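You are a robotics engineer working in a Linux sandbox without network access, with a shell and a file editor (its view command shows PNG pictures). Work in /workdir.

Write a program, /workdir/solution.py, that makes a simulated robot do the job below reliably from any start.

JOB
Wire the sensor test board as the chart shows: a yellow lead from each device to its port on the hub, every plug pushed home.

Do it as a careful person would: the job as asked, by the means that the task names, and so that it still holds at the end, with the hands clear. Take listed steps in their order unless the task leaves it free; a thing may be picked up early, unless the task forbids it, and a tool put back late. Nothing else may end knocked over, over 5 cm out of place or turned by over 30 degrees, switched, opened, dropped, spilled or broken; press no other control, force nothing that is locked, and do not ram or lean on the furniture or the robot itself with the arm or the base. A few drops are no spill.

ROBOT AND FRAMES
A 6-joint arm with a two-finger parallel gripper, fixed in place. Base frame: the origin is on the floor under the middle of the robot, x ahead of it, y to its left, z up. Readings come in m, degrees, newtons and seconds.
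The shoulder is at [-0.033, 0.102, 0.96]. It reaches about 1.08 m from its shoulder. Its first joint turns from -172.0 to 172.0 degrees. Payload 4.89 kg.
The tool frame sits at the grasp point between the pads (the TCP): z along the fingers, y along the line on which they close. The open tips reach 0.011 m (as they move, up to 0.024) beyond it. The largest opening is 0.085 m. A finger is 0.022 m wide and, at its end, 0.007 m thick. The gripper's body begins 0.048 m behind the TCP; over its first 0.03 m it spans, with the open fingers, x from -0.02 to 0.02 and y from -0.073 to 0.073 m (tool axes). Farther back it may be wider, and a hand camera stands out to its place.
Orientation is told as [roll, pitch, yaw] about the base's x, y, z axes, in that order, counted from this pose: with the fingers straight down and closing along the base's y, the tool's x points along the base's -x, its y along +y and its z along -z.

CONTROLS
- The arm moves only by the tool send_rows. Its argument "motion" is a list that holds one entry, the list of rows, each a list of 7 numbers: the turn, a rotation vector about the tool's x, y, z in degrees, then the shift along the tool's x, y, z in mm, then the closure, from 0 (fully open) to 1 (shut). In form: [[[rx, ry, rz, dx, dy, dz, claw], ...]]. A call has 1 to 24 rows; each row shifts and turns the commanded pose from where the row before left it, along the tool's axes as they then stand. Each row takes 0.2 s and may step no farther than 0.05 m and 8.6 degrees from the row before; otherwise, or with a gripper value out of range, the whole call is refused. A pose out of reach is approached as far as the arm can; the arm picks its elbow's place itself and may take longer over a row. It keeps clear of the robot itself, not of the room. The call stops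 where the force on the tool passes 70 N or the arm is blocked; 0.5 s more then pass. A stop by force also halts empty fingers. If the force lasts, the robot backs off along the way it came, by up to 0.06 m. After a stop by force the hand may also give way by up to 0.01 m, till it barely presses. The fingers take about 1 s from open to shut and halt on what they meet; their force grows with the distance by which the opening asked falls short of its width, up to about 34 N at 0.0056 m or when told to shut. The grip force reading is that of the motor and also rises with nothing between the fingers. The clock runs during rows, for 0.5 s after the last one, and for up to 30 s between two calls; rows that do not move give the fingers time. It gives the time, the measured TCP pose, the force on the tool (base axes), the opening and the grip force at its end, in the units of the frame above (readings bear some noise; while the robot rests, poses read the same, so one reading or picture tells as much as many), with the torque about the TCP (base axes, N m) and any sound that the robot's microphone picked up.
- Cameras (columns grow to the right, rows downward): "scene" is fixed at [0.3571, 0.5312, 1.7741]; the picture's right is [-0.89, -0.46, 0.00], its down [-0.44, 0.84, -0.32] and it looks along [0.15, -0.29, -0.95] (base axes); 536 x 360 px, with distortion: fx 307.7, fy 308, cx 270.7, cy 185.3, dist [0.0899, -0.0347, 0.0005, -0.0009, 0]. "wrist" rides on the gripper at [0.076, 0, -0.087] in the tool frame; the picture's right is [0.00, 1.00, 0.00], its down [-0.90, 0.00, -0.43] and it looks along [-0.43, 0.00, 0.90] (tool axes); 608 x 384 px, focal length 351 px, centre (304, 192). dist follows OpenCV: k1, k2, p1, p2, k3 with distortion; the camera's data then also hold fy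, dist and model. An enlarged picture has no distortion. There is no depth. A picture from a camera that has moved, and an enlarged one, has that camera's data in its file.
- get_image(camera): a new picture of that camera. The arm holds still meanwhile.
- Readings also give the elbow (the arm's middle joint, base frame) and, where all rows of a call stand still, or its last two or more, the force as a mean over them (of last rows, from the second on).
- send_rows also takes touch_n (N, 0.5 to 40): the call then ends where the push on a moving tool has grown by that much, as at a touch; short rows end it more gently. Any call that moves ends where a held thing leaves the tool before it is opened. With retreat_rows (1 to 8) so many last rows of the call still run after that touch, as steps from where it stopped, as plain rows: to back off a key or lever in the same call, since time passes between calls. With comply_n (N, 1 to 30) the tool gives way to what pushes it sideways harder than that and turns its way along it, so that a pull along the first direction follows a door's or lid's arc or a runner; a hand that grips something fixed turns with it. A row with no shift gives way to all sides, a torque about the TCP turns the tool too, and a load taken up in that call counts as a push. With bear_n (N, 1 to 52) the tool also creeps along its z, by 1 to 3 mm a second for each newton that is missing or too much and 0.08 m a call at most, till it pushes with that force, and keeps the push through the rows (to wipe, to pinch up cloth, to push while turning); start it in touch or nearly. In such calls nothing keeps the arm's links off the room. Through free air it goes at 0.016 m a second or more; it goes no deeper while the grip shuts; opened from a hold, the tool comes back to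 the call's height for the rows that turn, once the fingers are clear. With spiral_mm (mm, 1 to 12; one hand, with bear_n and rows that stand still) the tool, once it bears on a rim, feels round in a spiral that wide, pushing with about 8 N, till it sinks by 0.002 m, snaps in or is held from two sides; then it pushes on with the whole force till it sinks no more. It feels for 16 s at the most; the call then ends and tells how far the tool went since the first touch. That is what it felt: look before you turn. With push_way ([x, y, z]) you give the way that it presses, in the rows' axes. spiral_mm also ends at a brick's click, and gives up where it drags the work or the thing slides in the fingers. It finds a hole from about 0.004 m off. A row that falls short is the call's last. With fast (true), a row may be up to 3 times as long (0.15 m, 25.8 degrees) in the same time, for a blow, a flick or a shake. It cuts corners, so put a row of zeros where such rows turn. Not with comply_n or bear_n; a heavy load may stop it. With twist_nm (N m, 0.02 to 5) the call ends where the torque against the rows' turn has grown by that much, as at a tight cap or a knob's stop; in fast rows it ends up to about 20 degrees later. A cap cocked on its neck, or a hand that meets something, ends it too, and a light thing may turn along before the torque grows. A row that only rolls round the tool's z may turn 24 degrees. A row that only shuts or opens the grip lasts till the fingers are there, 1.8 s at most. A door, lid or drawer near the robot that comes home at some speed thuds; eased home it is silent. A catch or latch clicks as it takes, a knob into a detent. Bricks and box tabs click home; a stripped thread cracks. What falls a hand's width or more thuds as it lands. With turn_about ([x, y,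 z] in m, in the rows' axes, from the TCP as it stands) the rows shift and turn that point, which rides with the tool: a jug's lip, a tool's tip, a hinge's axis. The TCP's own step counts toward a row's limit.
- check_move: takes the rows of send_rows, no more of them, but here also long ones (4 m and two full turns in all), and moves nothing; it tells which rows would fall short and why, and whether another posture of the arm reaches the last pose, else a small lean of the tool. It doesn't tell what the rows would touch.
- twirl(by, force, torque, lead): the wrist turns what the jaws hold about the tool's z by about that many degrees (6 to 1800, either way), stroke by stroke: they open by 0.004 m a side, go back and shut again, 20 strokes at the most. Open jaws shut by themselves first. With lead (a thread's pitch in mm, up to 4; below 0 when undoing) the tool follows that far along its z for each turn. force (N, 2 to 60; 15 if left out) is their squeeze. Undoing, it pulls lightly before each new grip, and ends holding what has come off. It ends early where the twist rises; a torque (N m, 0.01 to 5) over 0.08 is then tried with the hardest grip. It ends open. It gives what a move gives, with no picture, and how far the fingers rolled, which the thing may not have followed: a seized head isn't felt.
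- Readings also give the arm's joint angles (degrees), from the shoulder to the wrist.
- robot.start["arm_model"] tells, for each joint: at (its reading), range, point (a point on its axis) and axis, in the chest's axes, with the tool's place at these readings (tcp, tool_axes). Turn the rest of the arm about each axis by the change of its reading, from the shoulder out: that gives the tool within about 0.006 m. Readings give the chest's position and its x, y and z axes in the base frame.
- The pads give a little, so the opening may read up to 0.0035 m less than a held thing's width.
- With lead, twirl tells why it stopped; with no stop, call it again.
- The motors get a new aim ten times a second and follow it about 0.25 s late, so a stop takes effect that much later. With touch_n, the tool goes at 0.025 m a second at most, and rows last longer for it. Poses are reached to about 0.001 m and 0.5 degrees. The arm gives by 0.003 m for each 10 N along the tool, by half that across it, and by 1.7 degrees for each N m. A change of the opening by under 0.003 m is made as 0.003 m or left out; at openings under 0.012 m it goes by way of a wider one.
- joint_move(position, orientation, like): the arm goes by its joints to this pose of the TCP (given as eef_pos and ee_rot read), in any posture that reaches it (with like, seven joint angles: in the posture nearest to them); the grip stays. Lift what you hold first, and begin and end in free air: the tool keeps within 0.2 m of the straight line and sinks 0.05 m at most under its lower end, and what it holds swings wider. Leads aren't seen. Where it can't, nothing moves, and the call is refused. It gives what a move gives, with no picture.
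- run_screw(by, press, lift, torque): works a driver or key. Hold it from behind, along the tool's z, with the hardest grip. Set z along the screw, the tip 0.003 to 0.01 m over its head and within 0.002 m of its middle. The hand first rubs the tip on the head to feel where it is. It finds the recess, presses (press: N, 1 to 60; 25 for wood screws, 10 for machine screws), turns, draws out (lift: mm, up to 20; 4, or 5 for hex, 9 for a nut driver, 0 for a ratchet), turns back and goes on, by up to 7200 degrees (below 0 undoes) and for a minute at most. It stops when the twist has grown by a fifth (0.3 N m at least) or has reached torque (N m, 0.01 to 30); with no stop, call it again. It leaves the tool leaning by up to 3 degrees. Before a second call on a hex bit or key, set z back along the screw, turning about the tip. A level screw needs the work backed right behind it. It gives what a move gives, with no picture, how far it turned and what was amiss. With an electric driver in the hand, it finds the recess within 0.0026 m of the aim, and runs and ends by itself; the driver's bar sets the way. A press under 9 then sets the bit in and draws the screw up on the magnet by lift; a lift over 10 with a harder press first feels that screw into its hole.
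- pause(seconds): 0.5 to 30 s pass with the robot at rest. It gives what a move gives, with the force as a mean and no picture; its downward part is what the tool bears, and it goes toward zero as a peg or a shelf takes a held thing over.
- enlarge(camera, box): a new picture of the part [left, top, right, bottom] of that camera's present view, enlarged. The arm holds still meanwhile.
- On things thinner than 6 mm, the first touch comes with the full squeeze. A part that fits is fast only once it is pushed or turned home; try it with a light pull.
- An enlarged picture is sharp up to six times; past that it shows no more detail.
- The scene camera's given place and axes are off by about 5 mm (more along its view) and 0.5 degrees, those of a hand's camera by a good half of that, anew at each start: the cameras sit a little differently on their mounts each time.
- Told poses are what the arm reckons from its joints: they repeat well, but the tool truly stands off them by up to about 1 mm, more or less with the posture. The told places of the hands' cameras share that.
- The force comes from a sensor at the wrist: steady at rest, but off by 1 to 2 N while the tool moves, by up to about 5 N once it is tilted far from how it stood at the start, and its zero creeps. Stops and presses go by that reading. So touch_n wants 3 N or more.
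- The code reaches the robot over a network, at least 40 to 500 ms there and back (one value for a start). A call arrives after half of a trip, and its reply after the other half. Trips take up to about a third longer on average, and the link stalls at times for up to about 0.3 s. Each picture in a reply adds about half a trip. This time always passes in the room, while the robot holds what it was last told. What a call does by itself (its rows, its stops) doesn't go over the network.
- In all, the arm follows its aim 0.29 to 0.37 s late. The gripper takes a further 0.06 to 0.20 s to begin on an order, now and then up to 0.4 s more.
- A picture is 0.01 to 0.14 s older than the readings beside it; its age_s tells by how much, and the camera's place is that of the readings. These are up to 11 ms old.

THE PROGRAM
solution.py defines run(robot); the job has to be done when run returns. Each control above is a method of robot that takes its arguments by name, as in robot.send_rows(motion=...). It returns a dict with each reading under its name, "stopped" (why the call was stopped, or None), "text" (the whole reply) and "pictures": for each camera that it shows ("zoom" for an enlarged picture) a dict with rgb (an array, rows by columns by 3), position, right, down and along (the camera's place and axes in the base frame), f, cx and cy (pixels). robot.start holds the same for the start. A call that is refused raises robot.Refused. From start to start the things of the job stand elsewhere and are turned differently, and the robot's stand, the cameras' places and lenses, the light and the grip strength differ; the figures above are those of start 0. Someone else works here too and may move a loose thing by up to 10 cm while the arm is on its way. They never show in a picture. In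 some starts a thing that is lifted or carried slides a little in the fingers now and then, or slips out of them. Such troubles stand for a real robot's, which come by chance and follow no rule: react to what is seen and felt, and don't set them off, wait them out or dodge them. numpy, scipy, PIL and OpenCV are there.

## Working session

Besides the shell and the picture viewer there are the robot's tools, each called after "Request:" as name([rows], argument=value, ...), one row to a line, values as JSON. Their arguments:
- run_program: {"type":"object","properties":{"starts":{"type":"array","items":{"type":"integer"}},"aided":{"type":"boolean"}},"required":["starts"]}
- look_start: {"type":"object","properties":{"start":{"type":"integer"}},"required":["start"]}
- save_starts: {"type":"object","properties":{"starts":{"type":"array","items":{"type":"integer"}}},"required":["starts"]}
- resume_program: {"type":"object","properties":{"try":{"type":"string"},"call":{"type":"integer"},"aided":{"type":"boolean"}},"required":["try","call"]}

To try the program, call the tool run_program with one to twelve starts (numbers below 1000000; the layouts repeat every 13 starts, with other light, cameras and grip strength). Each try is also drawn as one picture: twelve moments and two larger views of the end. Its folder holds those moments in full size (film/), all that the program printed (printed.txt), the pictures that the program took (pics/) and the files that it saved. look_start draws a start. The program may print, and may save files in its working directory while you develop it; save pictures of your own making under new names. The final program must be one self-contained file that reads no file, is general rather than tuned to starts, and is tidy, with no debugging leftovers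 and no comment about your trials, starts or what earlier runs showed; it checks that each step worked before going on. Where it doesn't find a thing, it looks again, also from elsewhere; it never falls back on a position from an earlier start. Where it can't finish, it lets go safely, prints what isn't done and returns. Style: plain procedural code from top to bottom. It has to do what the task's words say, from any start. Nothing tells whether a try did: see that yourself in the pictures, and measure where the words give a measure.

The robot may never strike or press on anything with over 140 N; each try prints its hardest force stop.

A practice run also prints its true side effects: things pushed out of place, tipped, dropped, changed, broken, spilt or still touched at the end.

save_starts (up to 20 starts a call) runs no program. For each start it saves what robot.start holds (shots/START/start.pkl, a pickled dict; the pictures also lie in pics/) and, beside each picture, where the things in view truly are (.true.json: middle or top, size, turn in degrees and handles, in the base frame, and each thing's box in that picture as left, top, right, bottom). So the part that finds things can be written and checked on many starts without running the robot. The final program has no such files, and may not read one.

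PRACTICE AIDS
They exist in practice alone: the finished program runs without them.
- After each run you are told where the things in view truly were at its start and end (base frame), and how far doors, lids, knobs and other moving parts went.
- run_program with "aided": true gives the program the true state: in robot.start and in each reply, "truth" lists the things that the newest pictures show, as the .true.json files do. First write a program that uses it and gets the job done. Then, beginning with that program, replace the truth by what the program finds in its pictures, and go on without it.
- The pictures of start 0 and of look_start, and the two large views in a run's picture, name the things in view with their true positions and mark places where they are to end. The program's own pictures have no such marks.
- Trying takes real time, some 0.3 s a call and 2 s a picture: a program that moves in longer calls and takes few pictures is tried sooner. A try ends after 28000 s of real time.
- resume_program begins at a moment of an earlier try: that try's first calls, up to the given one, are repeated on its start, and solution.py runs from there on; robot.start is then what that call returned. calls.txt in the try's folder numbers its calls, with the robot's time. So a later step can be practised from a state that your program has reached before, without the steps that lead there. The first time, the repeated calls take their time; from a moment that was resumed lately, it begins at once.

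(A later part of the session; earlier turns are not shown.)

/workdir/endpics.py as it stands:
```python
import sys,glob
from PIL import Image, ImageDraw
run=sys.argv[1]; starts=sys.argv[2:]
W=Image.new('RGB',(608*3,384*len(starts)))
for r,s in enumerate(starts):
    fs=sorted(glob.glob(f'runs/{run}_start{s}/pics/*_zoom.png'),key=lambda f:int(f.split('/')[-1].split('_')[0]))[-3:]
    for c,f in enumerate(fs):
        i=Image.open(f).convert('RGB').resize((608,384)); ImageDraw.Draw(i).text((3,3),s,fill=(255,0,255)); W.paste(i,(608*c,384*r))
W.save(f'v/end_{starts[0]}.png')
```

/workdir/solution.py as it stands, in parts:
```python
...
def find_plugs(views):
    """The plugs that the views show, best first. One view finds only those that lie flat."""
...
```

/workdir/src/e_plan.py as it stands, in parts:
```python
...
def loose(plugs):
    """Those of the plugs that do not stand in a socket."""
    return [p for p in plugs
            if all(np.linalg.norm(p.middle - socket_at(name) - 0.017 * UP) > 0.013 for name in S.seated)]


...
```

```bash
cd /workdir && sed -n 1130,1560p solution.py
```

```text
    S.seated.remove(name)
    S.held, S.popped = upright(), others_popped


def lift_lead():
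    """Raise the held plug, from another side where its lead catches; tells whether the lead came clear."""
    for k in range(6):
        inward = unit((S.chest - S.at) * [1, 1, 0])
        tops = np.array([[*S.at[:2], S.table + height] + shift * inward
                         for height in (0.45, 0.4, 0.35, 0.3, 0.2) for shift in (0, 0.05, 0.1, 0.15)])
        top = tops[arm_at(tops + 0.04 * UP, np.array([S.axes] * len(tops)))[2].argmax()]
        first = np.array([*S.at[:2], max(S.at[2], S.table + 0.15)])
        clear = glide([(first, S.axes), (top, S.axes)], step=0.004, touch_n=5 + 0.3 * k)
        if not holding():
            raise Trouble("the plug slipped out of the fingers")
        if clear or "out of reach" in S.halt:
            return True
        lower = np.array([*S.at[:2], max(S.at[2] - 0.05, min(S.at[2], S.table + 0.15))])
        glide([(lower, S.axes)], step=0.01)
        if lower[2] > S.table + 0.14:
            glide([(lower + 0.05 * direction(2.4 * k, 0), S.axes)], step=0.004, touch_n=4)
    return False


def lay_out(name, port, spot):
    """Lift the whole lead and trail its free plug over the spot, in line with the port, on the way to a socket."""
    at, axes, cost = insertions(S.held, name, spot)
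    inward = unit((socket_at(port) - spot) * [1, 1, 0])
    over = at - socket_at(name) + spot - 0.05 * cord_side(S.held, axes) - (0.02 if name == port else 0.06) * inward
    path = [over + 0.32 * UP, over + 0.25 * UP, over + 0.08 * inward + 0.225 * UP]
    k = (cost + 10 * sum(~arm_at(places, axes)[2] for places in path)).argmin()
    crosses_board = to_board(S.at)[1] * np.sign(to_board(spot)[1]) < 0.15
    travel(path[0][k], axes[k], headroom=0.42 if crosses_board else 0.34)
    note(S.robot.pause(seconds=1.5))
    glide([(places[k], axes[k]) for places in path[1:]] + [(at[k] + HOVER * UP, axes[k])], step=0.02)
    S.stray = spot
    if not holding():
        raise Trouble("the plug slipped out of the fingers")


def put_down(choices):
    """Lay the held plug flat at the best of the given places, and let go."""
    options = []
    now = S.axes @ S.held[1]
    for plug in choices:
        at, axes = poses_for(plug.face + 0.001 * UP, plug.way, S.held, (0, 180))
        cost = strain(at, axes, JAWS, slack=0.003) + 0.4 * (2 - axes[:, :, 1] @ S.axes[:, 1] - plug.way @ now)
        if np.isfinite(cost.min()):
            cost += 2 * crowding(plug) + 2 * np.linalg.norm(plug.face - S.at) + awkwardness(plug) + sum(
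                np.exp(-np.linalg.norm(plug.face - tried) / 0.02) for tried in S.landings)
            options.append((cost.min(), at[cost.argmin()], axes[cost.argmin()], plug))
    if not options:
        raise Trouble("there is no place to lay the plug")
    _, at, axes, plug = min(options, key=lambda option: option[0])
    travel(at + 0.02 * UP, axes, headroom=0.06)
    glide([(at, axes)], step=0.004, touch_n=5)
    release()
    withdraw()
    S.stray = plug.middle
    S.landings.append(plug.face)
    return plug


def drag_aside(plug, others):
    """Draw a plug that lies against something aside by its cord; gives it as it should lie then, or None."""
    side = 0.035 * unit(np.cross(UP, plug.way))
    shift = max((side, -side), key=lambda s: room_at(plug.middle + np.outer([0.4, 1], s) + 0.015 * UP, others).min())
    for back, depth, turn in product(np.arange(0.048, 0.09, 0.008), (0.01, 0.005), (0, 180)):
        cord = plug.face - back * plug.way
        floor = lying(cord, plug.way).face[2] - RADIUS
        at = np.array([*cord[:2], max(cord[2] - depth, floor + 0.0005) + FINGER_TIP])
        axes = attitude(heading_yaw(plug.way) + turn, 0)
        if all(np.isfinite(strain(place, axes, JAWS, others, 0.001)) for place in (at, at + shift + 0.005 * UP)):
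            travel(at + 0.04 * UP, axes, headroom=0.14)
            glide([(at, axes)], step=0.004, touch_n=6)
            set_grip(0)
            glide([(S.at + 0.008 * UP, axes), (S.at + shift + 0.008 * UP, axes)], step=0.004, touch_n=6)
            release()
            withdraw()
            S.stray = plug.middle + shift
            return SimpleNamespace(middle=plug.middle + shift, way=plug.way, views=0)
    return None


def beside_board(side):
    """Places for a loose lead's plug next to the board."""
    return [lying(on_board(x, side * y), spin(S.yaw) @ direction(np.radians(heading * side), 0))
            for x, y, heading in product((-0.07, -0.02, 0.03, 0.08), (0.22, 0.26), (-40, -65, -90))]


def round_socket(name, side):
    """Places on one side of the board for the free plug of a lead that is in this socket."""
    ways = direction(np.radians(np.arange(0, 360, 12)), 0)
    places = [lying(socket_at(name) + 0.215 * way + TAIL * spin(turn) @ way, spin(turn) @ way)
              for way in ways for turn in (0, 0.45, -0.45, 0.9, -0.9)]
    return [p for p in places if abs(to_board(p.face)[0]) < 0.12 and side * to_board(p.face)[1] > 0.16]


def fresh(plug):
    """Whether the plug has given trouble less than twice where it lies."""
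    return sum(np.linalg.norm(plug.middle - place) < 0.012 for place in S.shunned) < 2


def confirm(plugs, within=0.02):
    """The first of the plugs that a close look bears out and the others round it, or None."""
    for plug in filter(fresh, plugs):
        seen = inspect(plug.middle, heading_yaw(plug.way), 0.2)
        sure = [p for p in seen
                if p.score > 0.72 or plug.views > 1 and p.score + plug.score > 1.3 and alike(p, plug, 0.003)]
        nearest = min(sure, key=lambda p: np.linalg.norm(p.middle - plug.middle), default=None)
        if nearest and np.linalg.norm(nearest.middle - plug.middle) < within:
            return nearest, [p for p in seen if p is not nearest and p.score > 0.65]
        if not sure and plug.views > 1 and plug.score > 0.78:
            return plug, []
        S.shunned += [plug.middle] * 2
    return None


def pick_up(plug, others, name, toward, places):
    """Grip a plug so that it can go into the socket; one that lies badly is first moved to one of the places."""
    for _ in range(4):
        pose = plan_grip(plug, others, name, toward)[1]
        if pose:
            return take(plug, pose)
        pose, start = plan_grip(plug, others)[1], 0 * UP
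        if pose is None:
            pose, start = slide_in(plug, others)
        if pose:
            take(plug, pose, start)
        moved = put_down(places) if pose else drag_aside(plug, others)
        if moved is None:
            break
        found = confirm([moved], 0.08)
        if not found or rested(found[0]):
            raise Trouble("the plug is not where it was put")
        plug, others = found
    S.shunned += [plug.middle] * 2
    raise Trouble("the plug cannot be gripped where it lies")


# ---------------------------------------------------------------- the job

def half_wired():
    return [device for device, port in S.pairs.items() if (device in S.seated) != (port in S.seated)]


def unfinished():
    return [device for device in DEVICES if device not in S.seated or S.pairs[device] not in S.seated]


def over_board(side):
    return [on_board(x, side * y) for y in (0.1, -0.1) for x in (-0.06, 0.08)]


def search(places, doubt):
    """Look at the places in turn for a plug whose doubt is under 1; gives it and the others round it, or None."""
    for place in places:
        plugs = inspect(np.array([*place[:2], S.table + 0.015]), -80 * np.sign(to_board(place)[1]), 0.4, 0.32)
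        found = confirm(sorted((p for p in plugs if doubt(p) < 1), key=lambda p: doubt(p) - 2 * p.score))
        if found and doubt(found[0]) < 1:
            return found
    return None


def take_lead(first, port, side):
    """Grip a loose lead by a plug, a dropped lead before a fresh one; gives the spot for its other plug."""
    found = None
    if S.stray is not None or S.fallen:
        places = [on_board(0, side * 0.22) if S.stray is None else S.stray, *over_board(side)]
        found = search(places, lambda p: rested(p) + 0.5 * (not in_open(p)))
    S.fallen = False
    plugs = take_stock(side)
    spot = landing(port, side)

    def cost(plug):
        grip = plan_grip(plug, [p for p in plugs if p is not plug], first, spot)[0] + 1.5 * tangle(plug, plugs)
        return min(grip, 5) + 8 * np.linalg.norm(plug.face - spot) + 10 * max(0.8 - plug.score, 0)

    found = found or confirm(sorted(plugs, key=cost))
    if not found:
        plugs = take_stock(-side)
        found = confirm(sorted(plugs, key=cost))
    table = [on_board(x, side * y) for y in (0.3, -0.3, 0.45, -0.45) for x in (-0.07, 0.15)]
    found = found or search(over_board(side) + table, lambda p: 0.5 * (not in_open(p)))
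    if not found:
        S.shunned.clear()
        raise Trouble("no loose lead was found")
    plug, others = found
    pick_up(plug, others, first, spot, beside_board(np.sign(to_board(plug.face)[1])))
    if S.setbacks and not lift_lead():
        raise Trouble("the lead is caught")
    return spot


def take_back(name):
    """Pull a half-wired lead out by the plug in this socket, and lift it clear of the others."""
    at, axes = poses_for(socket_at(name) + SEAT * UP, -UP, upright(), range(0, 360, 10))
    heading = spin(S.yaw) @ direction(np.pi / 2 + 1.1 * S.setbacks, 0)
    cost = strain(at, axes, JAWS) + strain(at + 0.3 * UP, axes, JAWS).clip(0, 2) + 3 * (axes[:, :, 1] @ heading) ** 2
    k = cost.argmin()
    travel(at[k] + HOVER * UP, axes[k], headroom=0.14)
    if not glide([(at[k] + 0.003 * UP, axes[k])], step=0.005, touch_n=10):
        raise Trouble("the fingers did not get down to the seated plug")
    pull_out(name)
    if not lift_lead():
        plug_in(name, S.landings[-1])
        S.stray = S.landings[-1]
        raise Trouble("the lead is caught")


def finish_lead(device, port):
    """Find the free plug of the lead that is in the port, and push it into the device."""
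    def doubt(plug):
        out = (plug.face - socket_at(port)) * [1, 1, 0]
        if rested(plug) or np.linalg.norm(out) > REACH or len(half_wired()) > 1 and not in_open(plug):
            return np.inf
        untied = 0.1 if not in_open(plug) else 0 if tethered(plug, port, views) else np.inf if len(moved) > 1 else 0.7
        return untied + 1 - unit(plug.way * [1, 1, 0]) @ unit(out)

    side = np.sign(to_board(S.stray)[1])
    views, plugs = scan_side(side)
    moved = [p for p in plugs if not rested(p)]
    if len(moved) > 1:
        S.sides[side] = views
    if sum(tethered(p, port, views) for p in moved) > 1 and len(S.landings) < 3:
        S.resting, S.stray = S.resting + moved, None
        raise Trouble("another lead lies with the free plug")
    places = [S.stray, on_board(0.1, 0.22 * side), on_board(-0.1, 0.22 * side)]
    found = search(places, doubt) or search(places + over_board(side), lambda p: doubt(p) / 2.11)
    if not found:
        S.stray = None
        raise Trouble("the lead's free plug was not found")
    S.resting += [p for p in plugs if np.linalg.norm(p.middle - found[0].middle) > 0.012]
    pick_up(*found, device, socket_at(port), round_socket(port, side))
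    plug_in(device, socket_at(port))
    withdraw()


def empty_sockets(yaws, pitch):
    """Those of the sockets thought to be filled in which no plug shows, as seen from three sides."""
    shares = []
    for yaw in yaws:
        travel(*vantage(S.origin + 0.02 * UP, np.degrees(S.yaw) + yaw, pitch, 0.44, 135)[0])
        view = look(S.origin + 0.02 * UP, 0.52)
        row = []
        for name in S.seated:
            front = unit((view.at - socket_at(name)) * [1, 1, 0])
            rim = RADIUS * np.array([spin(angle) @ front for angle in (-0.6, 0, 0.6)])
            points = socket_at(name) + rim + np.array([0.014, 0.019, 0.024])[:, None, None] * UP
            row.append(sample(view.yellow, project(view, points)).mean())
        shares.append(row)
    return [name for name, seen in zip(S.seated, np.transpose(shares)) if np.sum(seen < 0.5) >= 2]


def check_plugs():
    """Strike the plugs that have come out from the list; if one was heard to, look twice for it."""
    empty = empty_sockets((0, 85, -85), 8)
    if S.popped and not empty:
        empty = empty_sockets((-45, 45, 120), -12)
    for name in empty:
        print(f"The plug in socket {name} has come out")
    S.seated, S.popped = [name for name in S.seated if name not in empty], False
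    S.fallen |= any(set(pair) & set(empty) and not set(pair) & set(S.seated) for pair in S.pairs.items())


def let_go():
    """After trouble: set down what the hand still holds beside the hub, open it and rise."""
    if S.held and S.reply["grip_width"] > 0.0015:
        side = 1 if to_board(S.at if S.stray is None else S.stray)[1] > 0 else -1
        S.stray = on_board(0, side * 0.2, -SOCKET_HEIGHT)
        at, axes = poses_for(S.stray + 0.03 * UP, -UP, S.held, range(0, 360, 10))
        cost = np.minimum(strain(at, axes, JAWS), 9) - axes[:, :, 1] @ S.axes[:, 1]
        glide(route((at[cost.argmin()], axes[cost.argmin()]), 0.12), step=0.005, turn=3.0, touch_n=7)
        glide([(np.array([*S.at[:2], at[cost.argmin(), 2] - 0.025]), S.axes)], step=0.004, touch_n=4)
    release()
    withdraw()


def wire(device, port):
    """Bring the lead of a device on from where it stands: first into the port, then into the device."""
    side = np.sign(PORTS[port][1] if abs(PORTS[port][1]) > 0.04 else DEVICES[device][1] or PORTS[port][1])
    if port not in S.seated or S.stray is None:
        first = port
        if device in S.seated or port in S.seated:
            spot = landing(port, side)
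            take_back(device if device in S.seated else port)
        else:
            # Among other leads only an upright hand keeps clear, so the grip is changed in the device's socket.
            first = port if len(S.seated) < 6 else device
            spot = take_lead(first, port, side)
        lay_out(first, port, spot)
        plug_in(first, spot)
        if first != port:
            pull_out(first)
            plug_in(port, spot)
        withdraw()
    finish_lead(device, port)


def connect(device, port):
    """Wire one device, with fresh tries after trouble."""
    S.landings, S.shunned, S.stray = [], [], None
    for attempt in range(TRIES):
        S.attempt = attempt
        try:
            wire(device, port)
            return
        except Trouble as trouble:
            print(f"{device}: {trouble}")
            S.setbacks += 1
            let_go()
        if S.popped:
            check_plugs()
        if attempt % 4 == 3 and port in S.seated:
            S.stray = None


def turn_of(device):
    """Sort key: outer ports come first, and of these and of the rest those that another lead will lie over."""
    port = S.pairs[device]
    over = [rod_distance(socket_at(port), socket_at(other), socket_at(S.pairs[other]))
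            for other in DEVICES if other != device]
    return abs(PORTS[port][1]) < 0.04, min(over)


def work():
    """Wire the devices in turn: a lead that is half in comes first, one that would not go in comes last."""
    failures = dict.fromkeys(DEVICES, 0)
    for _ in range(16):
        todo = [device for device in unfinished() if failures[device] < 2]
        if not todo:
            return
        device = min(todo, key=lambda d: (failures[d], d not in half_wired(), turn_of(d)))
        connect(device, S.pairs[device])
        failures[device] += device in unfinished()
        if S.popped or not unfinished():
            check_plugs()


def run(robot):
    S.robot, S.chest, S.focal = robot, np.array(robot.start["chest position"]), robot.start["pictures"]["wrist"]["f"]
    S.table, S.origin, S.chart, S.pairs = S.chest[2] - 0.22, None, None, {}
    S.mount, S.balance = np.zeros(6), np.ones(3)
    S.claw, S.held, S.heard, S.popped = 0.0, None, "", False
    S.seated, S.sides, S.resting, S.stray, S.fallen = [], {}, [], None, False
    S.setbacks, S.attempt = 0, 0
    note(robot.start)
    S.aim = (S.at, S.axes)
    try:
        survey_board()
        S.pairs = read_chart()
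        set_grip(JAWS)
        take_stock(-1)
        work()
    except (Trouble, robot.Refused) as trouble:
        print("Stopped:", trouble)
        S.aim = (S.at, S.axes)
        with suppress(robot.Refused):
            let_go()
    for device in unfinished():
        print("Not done: the lead of", device)
```

```bash
cd /workdir && grep -n "plugs = loose(find_plugs(views))" -A5 src/*.py; sed -n 150,260p runs/046_start8011/log.txt; ls runs/046_start8011; python3 endpics.py 046 8011 8040 8018
```

```text
src/e_plan.py:21:    plugs = loose(find_plugs(views))
src/e_plan.py-22-    log('found', [(*np.round(to_board(p.face) * 100).astype(int).tolist(), round(np.degrees(np.arctan2(p.way[1], p.way[0]))), round(np.degrees(np.arcsin(-p.way[2]))), round(p.score, 2)) for p in plugs])
src/e_plan.py-23-    return plugs
src/e_plan.py-24-
src/e_plan.py-25-
src/e_plan.py-26-def scan_side(side):
[654] touch 1 [-1.  -0.6  4.9] 
[657] stroke 22 5.0 snap
[657] pushed [-1.3 -0.4 -0.1] snap
[664] STOPPED stopped in row 17: the force on the tool changed by as much as was ask [-2.1, -2.7, -1.6]
[664] NOTE hooked [0.02  0.021 0.092] [-2.1, -2.7, -1.6] [0.02, 0.06, 0.03] [0.02 0.05 0.04]
[667] STOPPED stopped in row 16: the force on the tool changed by as much as was ask [0.8, -0.6, 2.3]
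[667] NOTE ducked [1. 0. 0.] stopped in row 16: the force o
[676] side -1.0 [(1, -22, 0.95)]
[686] found [(1, -22, -3, -61, 0, 0.94)]
[692] found [(1, -22, -3, -61, 0, 0.95)]
[692] grip slant 45 [119.  45.  -0.] [ 0.008 -0.222 -0.031] [ 0.48 -0.87 -0.  ]
[696] recheck (0.94, array([ 0. , -0.1,  0. ]))
[698] recheck (0.94, array([ 0.3, -0.1,  0. ]))
[701] closed 0.0137 41.9 [0.4, 0.9, 1.1]
[702] insert CLAMP 0.09 [ 50. -45.  -0.]
[710] hold [ 0.6 -0.6 -2. ] [-0.94  0.67  0.74]
[712] hole 0.7 [0.8 1.  0. ]
[716] touch 1 [-1.8 -0.6  5.3] 
[718] stroke 22 5.1 snap
[718] pushed [-1.1 -0.6  0.2] snap
[729] ===== NEST A
[734] side 1.0 [(9, 22, 0.95), (27, 25, 0.95), (23, 24, 0.95), (13, 22, 0.95)]
[734] landing [-0.004  0.227 -0.031]
[741] found [(13, 22, -3, -88, 0, 0.95), (9, 22, -3, -88, 0, 0.95)]
[741] grip slant 45 [ 82.  44. -14.] [ 0.089  0.216 -0.031] [ 0.03 -1.    0.  ]
[746] recheck (0.93, array([ 0.3, -0. ,  0. ]))
[747] recheck (0.93, array([-0.3, -0. ,  0. ]))
[750] closed 0.0137 42.1 [0.7, 0.7, 1.3]
[764] insert NEST A 0.85 [140. -45.   0.]
[766] hold [ 0.9 -1.8  8. ] [-1.    0.58  0.42]
[769] hole 0.65 [-1.4  1.2  0. ]
[772] NOTE probe 1 [-1.3  0.3  8.5] 
[776] NOTE probe 2 [ 3.1 -2.1  9.8] 
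[780] NOTE probe 3 [-2.3  1.5  5.6] 
[782] stroke 22 5.1 snap
[782] pushed [-2.5  1.4  0.5] snap
[789] regrip 0.0137 [-1.1, -2.1, 0.7]
[791] HEARD pop
[791] pulled pop 
[791] insert 3 0.71 [130.   0.   0.]
[795] hold [ 0.4 -1.   0. ] [-0.5   0.55  0.01]
[797] hole 0.95 [0. 0. 0.]
[802] touch 1 [-1.3  0.4  3.9] 
[804] stroke 22 4.7 snap
[804] pushed [-1.5  0.4 -0.8] snap
[818] side 1.0 [(2, 18, 0.95), (23, 24, 0.95), (27, 25, 0.94)]
[828] found [(2, 18, -3, 55, 2, 0.94)]
[834] found [(2, 18, -3, 55, 2, 0.94)]
[834] grip slant 45 [-115.   42.   14.] [ 0.016  0.183 -0.026] [ 0.57  0.82 -0.03]
[838] recheck (0.91, array([-0.3, -0. ,  0. ]))
[839] recheck (0.92, array([ 0.3, -0.1, -0. ]))
[842] closed 0.0141 41.4 [-3.7, -0.7, 3.2]
[844] insert NEST A 0.22 [-80. -45.   0.]
[848] hold [ 0.6 -1.2 -2. ] [-0.97  0.54  0.52]
[850] hole 0.81 [ 0.4 -1.8  0. ]
[854] touch 1 [-0.7 -0.1  5.8] 
[857] stroke 22 4.9 snap
[857] pushed [-1.1  0.2  0.9] snap
[868] ===== AIR
[876] side 1.0 [(27, 25, 0.95), (23, 24, 0.95)]
[876] landing [-0.013  0.272 -0.031]
[884] found [(23, 24, -3, -77, 0, 0.95), (27, 25, -3, -77, 0, 0.94)]
[884] grip slant 105 [105. -15.  -5.] [ 0.229  0.237 -0.031] [ 0.23 -0.97 -0.  ]
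[888] recheck (0.89, array([-0.3, -0.3,  0. ]))
[890] recheck (0.91, array([0.2, 0.4, 0. ]))
[893] closed 0.0137 41.2 [-0.6, -0.7, 0.3]
[895] PUT DOWN [ 0.08   0.26  -0.031] [ 0.77 -0.64  0.  ]
[919] found [(8, 25, -3, -73, 0, 0.95)]
[919] grip slant 35 [100.  55.  -9.] [ 0.076  0.253 -0.031] [ 0.29 -0.96  0.  ]
[924] recheck (0.94, array([ 0.4, -0. ,  0. ]))
[926] recheck (0.94, array([-0.2,  0.1,  0. ]))
[929] closed 0.0141 42.3 [-1.1, 0.4, 3.6]
[943] insert AIR 0.2 [ 60. -35.   0.]
[945] hold [0.6 0.6 0. ] [-0.94  0.62  0.83]
[947] hole 0.93 [0.  0.2 0. ]
[951] touch 1 [-0.9 -0.5  5.7] 
[954] stroke 22 5.0 snap
[954] pushed [-1.  -0.9  0.7] snap
[960] regrip 0.0141 [-2.7, 1.0, 0.6]
[962] HEARD pop
[962] pulled pop 
[962] insert 6 0.82 [50.  0.  0.]
[965] hold [0.  0.  0.7] [-0.47  0.46  0.06]
[967] hole 0.52 [ 0.2 -0.2  0. ]
[971] touch 1 [-0.9  0.   4.5] 
[974] stroke 22 4.9 snap
[974] pushed [-0.9  0.  -0.4] snap
[987] side 1.0 [(4, 26, 0.93)]
[997] found [(4, 26, -3, 71, 0, 0.93)]
[1002] found [(4, 26, -3, 71, 0, 0.95)]
[1002] grip slant 45 [-114.   45.   -7.] [ 0.039  0.261 -0.031] [ 0.33  0.94 -0.  ]
[1006] recheck (0.91, array([ 0., -0.,  0.]))
[1008] recheck (0.9, array([-0.2, -0. ,  0. ]))
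[1011] closed 0.0141 41.4 [-1.9, -1.9, -0.2]
[1012] insert AIR 0.06 [-50. -45.  -0.]
[1020] hold [ 0.6 -0.6  0. ] [-1.03  0.64  0.51]
[1022] hole 0.92 [ 0.6 -0.8  0. ]
[1026] touch 1 [-1.2  0.3  5. ] 
[1028] stroke 22 4.8 snap
[1028] pushed [-1.3  0.6  0.2] snap
[1056] check [1, 'BELT', 8, 'GATE', 5, 'NEST B', 7, 'READY', 2, 'CLAMP', 3, 'NEST A', 6, 'AIR'] [[9, 9, 9, 9, 9, 9, 9, 9, 9, 9, 9, 9, 9, 9], [9, 9, 9, 9, 9, 9, 9, 9, 9, 9, 9, 0, 9, 9], [6, 9, 9, 9, 9, 7, 9, 9, 9, 9, 9, 9, 9, 9]]
[1056] SEATED 14
[1056] TRUTH []
S0036.pkl
S0199.pkl
S0319.pkl
S0448.pkl
S0584.pkl
S0729.pkl
S0868.pkl
Send.pkl
calls.txt
film
film.png
k0078_hold.pkl
k0080_hole.pkl
k0180_hold.pkl
k0182_hole.pkl
k0241_hold.pkl
k0243_hole.pkl
k0299_hold.pkl
k0301_hole.pkl
k0359_hold.pkl
k0361_hole.pkl
k0428_hold.pkl
k0430_hole.pkl
k0490_hold.pkl
k0492_hole.pkl
k0509_hold.pkl
k0511_hole.pkl
k0564_hold.pkl
k0566_hole.pkl
k0626_hold.pkl
k0629_hole.pkl
k0648_hold.pkl
k0650_hole.pkl
k0710_hold.pkl
k0712_hole.pkl
k0766_hold.pkl
k0769_hole.pkl
k0795_hold.pkl
k0797_hole.pkl
k0848_hold.pkl
k0850_hole.pkl
k0945_hold.pkl
k0947_hole.pkl
k0965_hold.pkl
k0967_hole.pkl
k1020_hold.pkl
k1022_hole.pkl
k1044_check.pkl
k1049_check.pkl
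k1056_check.pkl
log.txt
pics
printed.txt
s0122_lying.png
s0199_done.png
s0280_lying.png
s0319_done.png
s0409_lying.png
s0448_done.png
s0549_lying.png
s0584_done.png
s0692_lying.png
s0729_done.png
s0834_lying.png
s0868_done.png
s1002_lying.png
s1040_done.png
solution.py
```

View /workdir/v/end_8011.png

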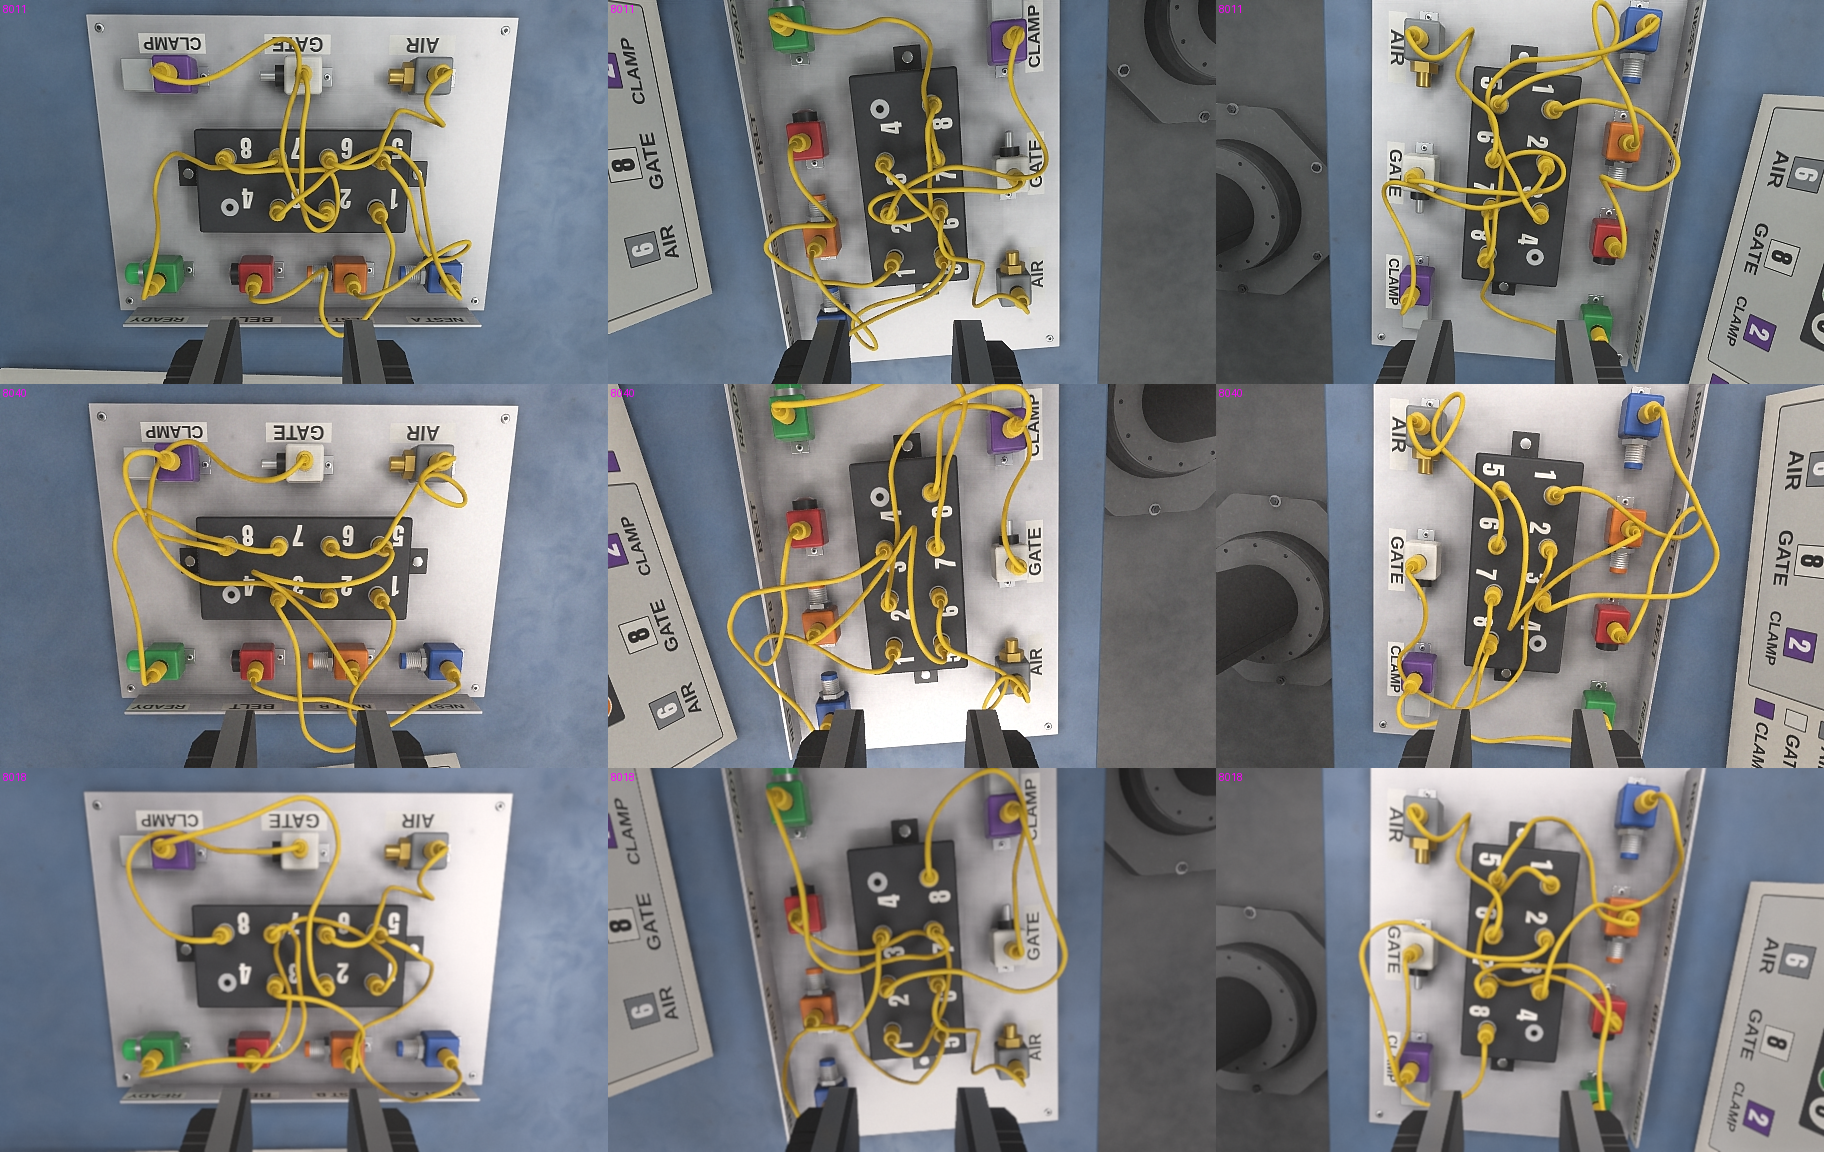

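```bash
cd /workdir && python3 - <<'E'
p='src/e_plan.py'
L=open(p).read().splitlines(True)
i=[k for k,l in enumerate(L) if 'plugs = loose(find_plugs(views))' in l][0]
L[i:i+3]=['    return loose(find_plugs(views))\n']
open(p,'w').write(''.join(L))
E
python3 build.py z_main.py final && python3 unused.py && cp solution.py final_047.py && grep -n "def inspect" -A10 solution.py
```

```text
unused top ['run']
shadows glide {'n'}
shadows read_chart {'n'}
shadows insertions {'n'}
shadows measure_hold {'n'}
S write only set() S read only set()
long lines []
697:def inspect(place, yaw, span, distance=0.27):
698-    """The loose plugs round a place, from two views."""
699-    poses = vantage(place, yaw + (0, 35, -35)[S.attempt % 3], 18, distance, 125, (-0.22 * distance, 0.22 * distance))
700-    views = []
701-    for pose in sorted(poses, key=lambda pose: np.linalg.norm(pose[0] - S.at)):
702-        travel(*pose, headroom=0.14)
703-        views.append(look(place, span))
704-    return loose(find_plugs(views))
705-
706-
707-def scan_side(side):
```

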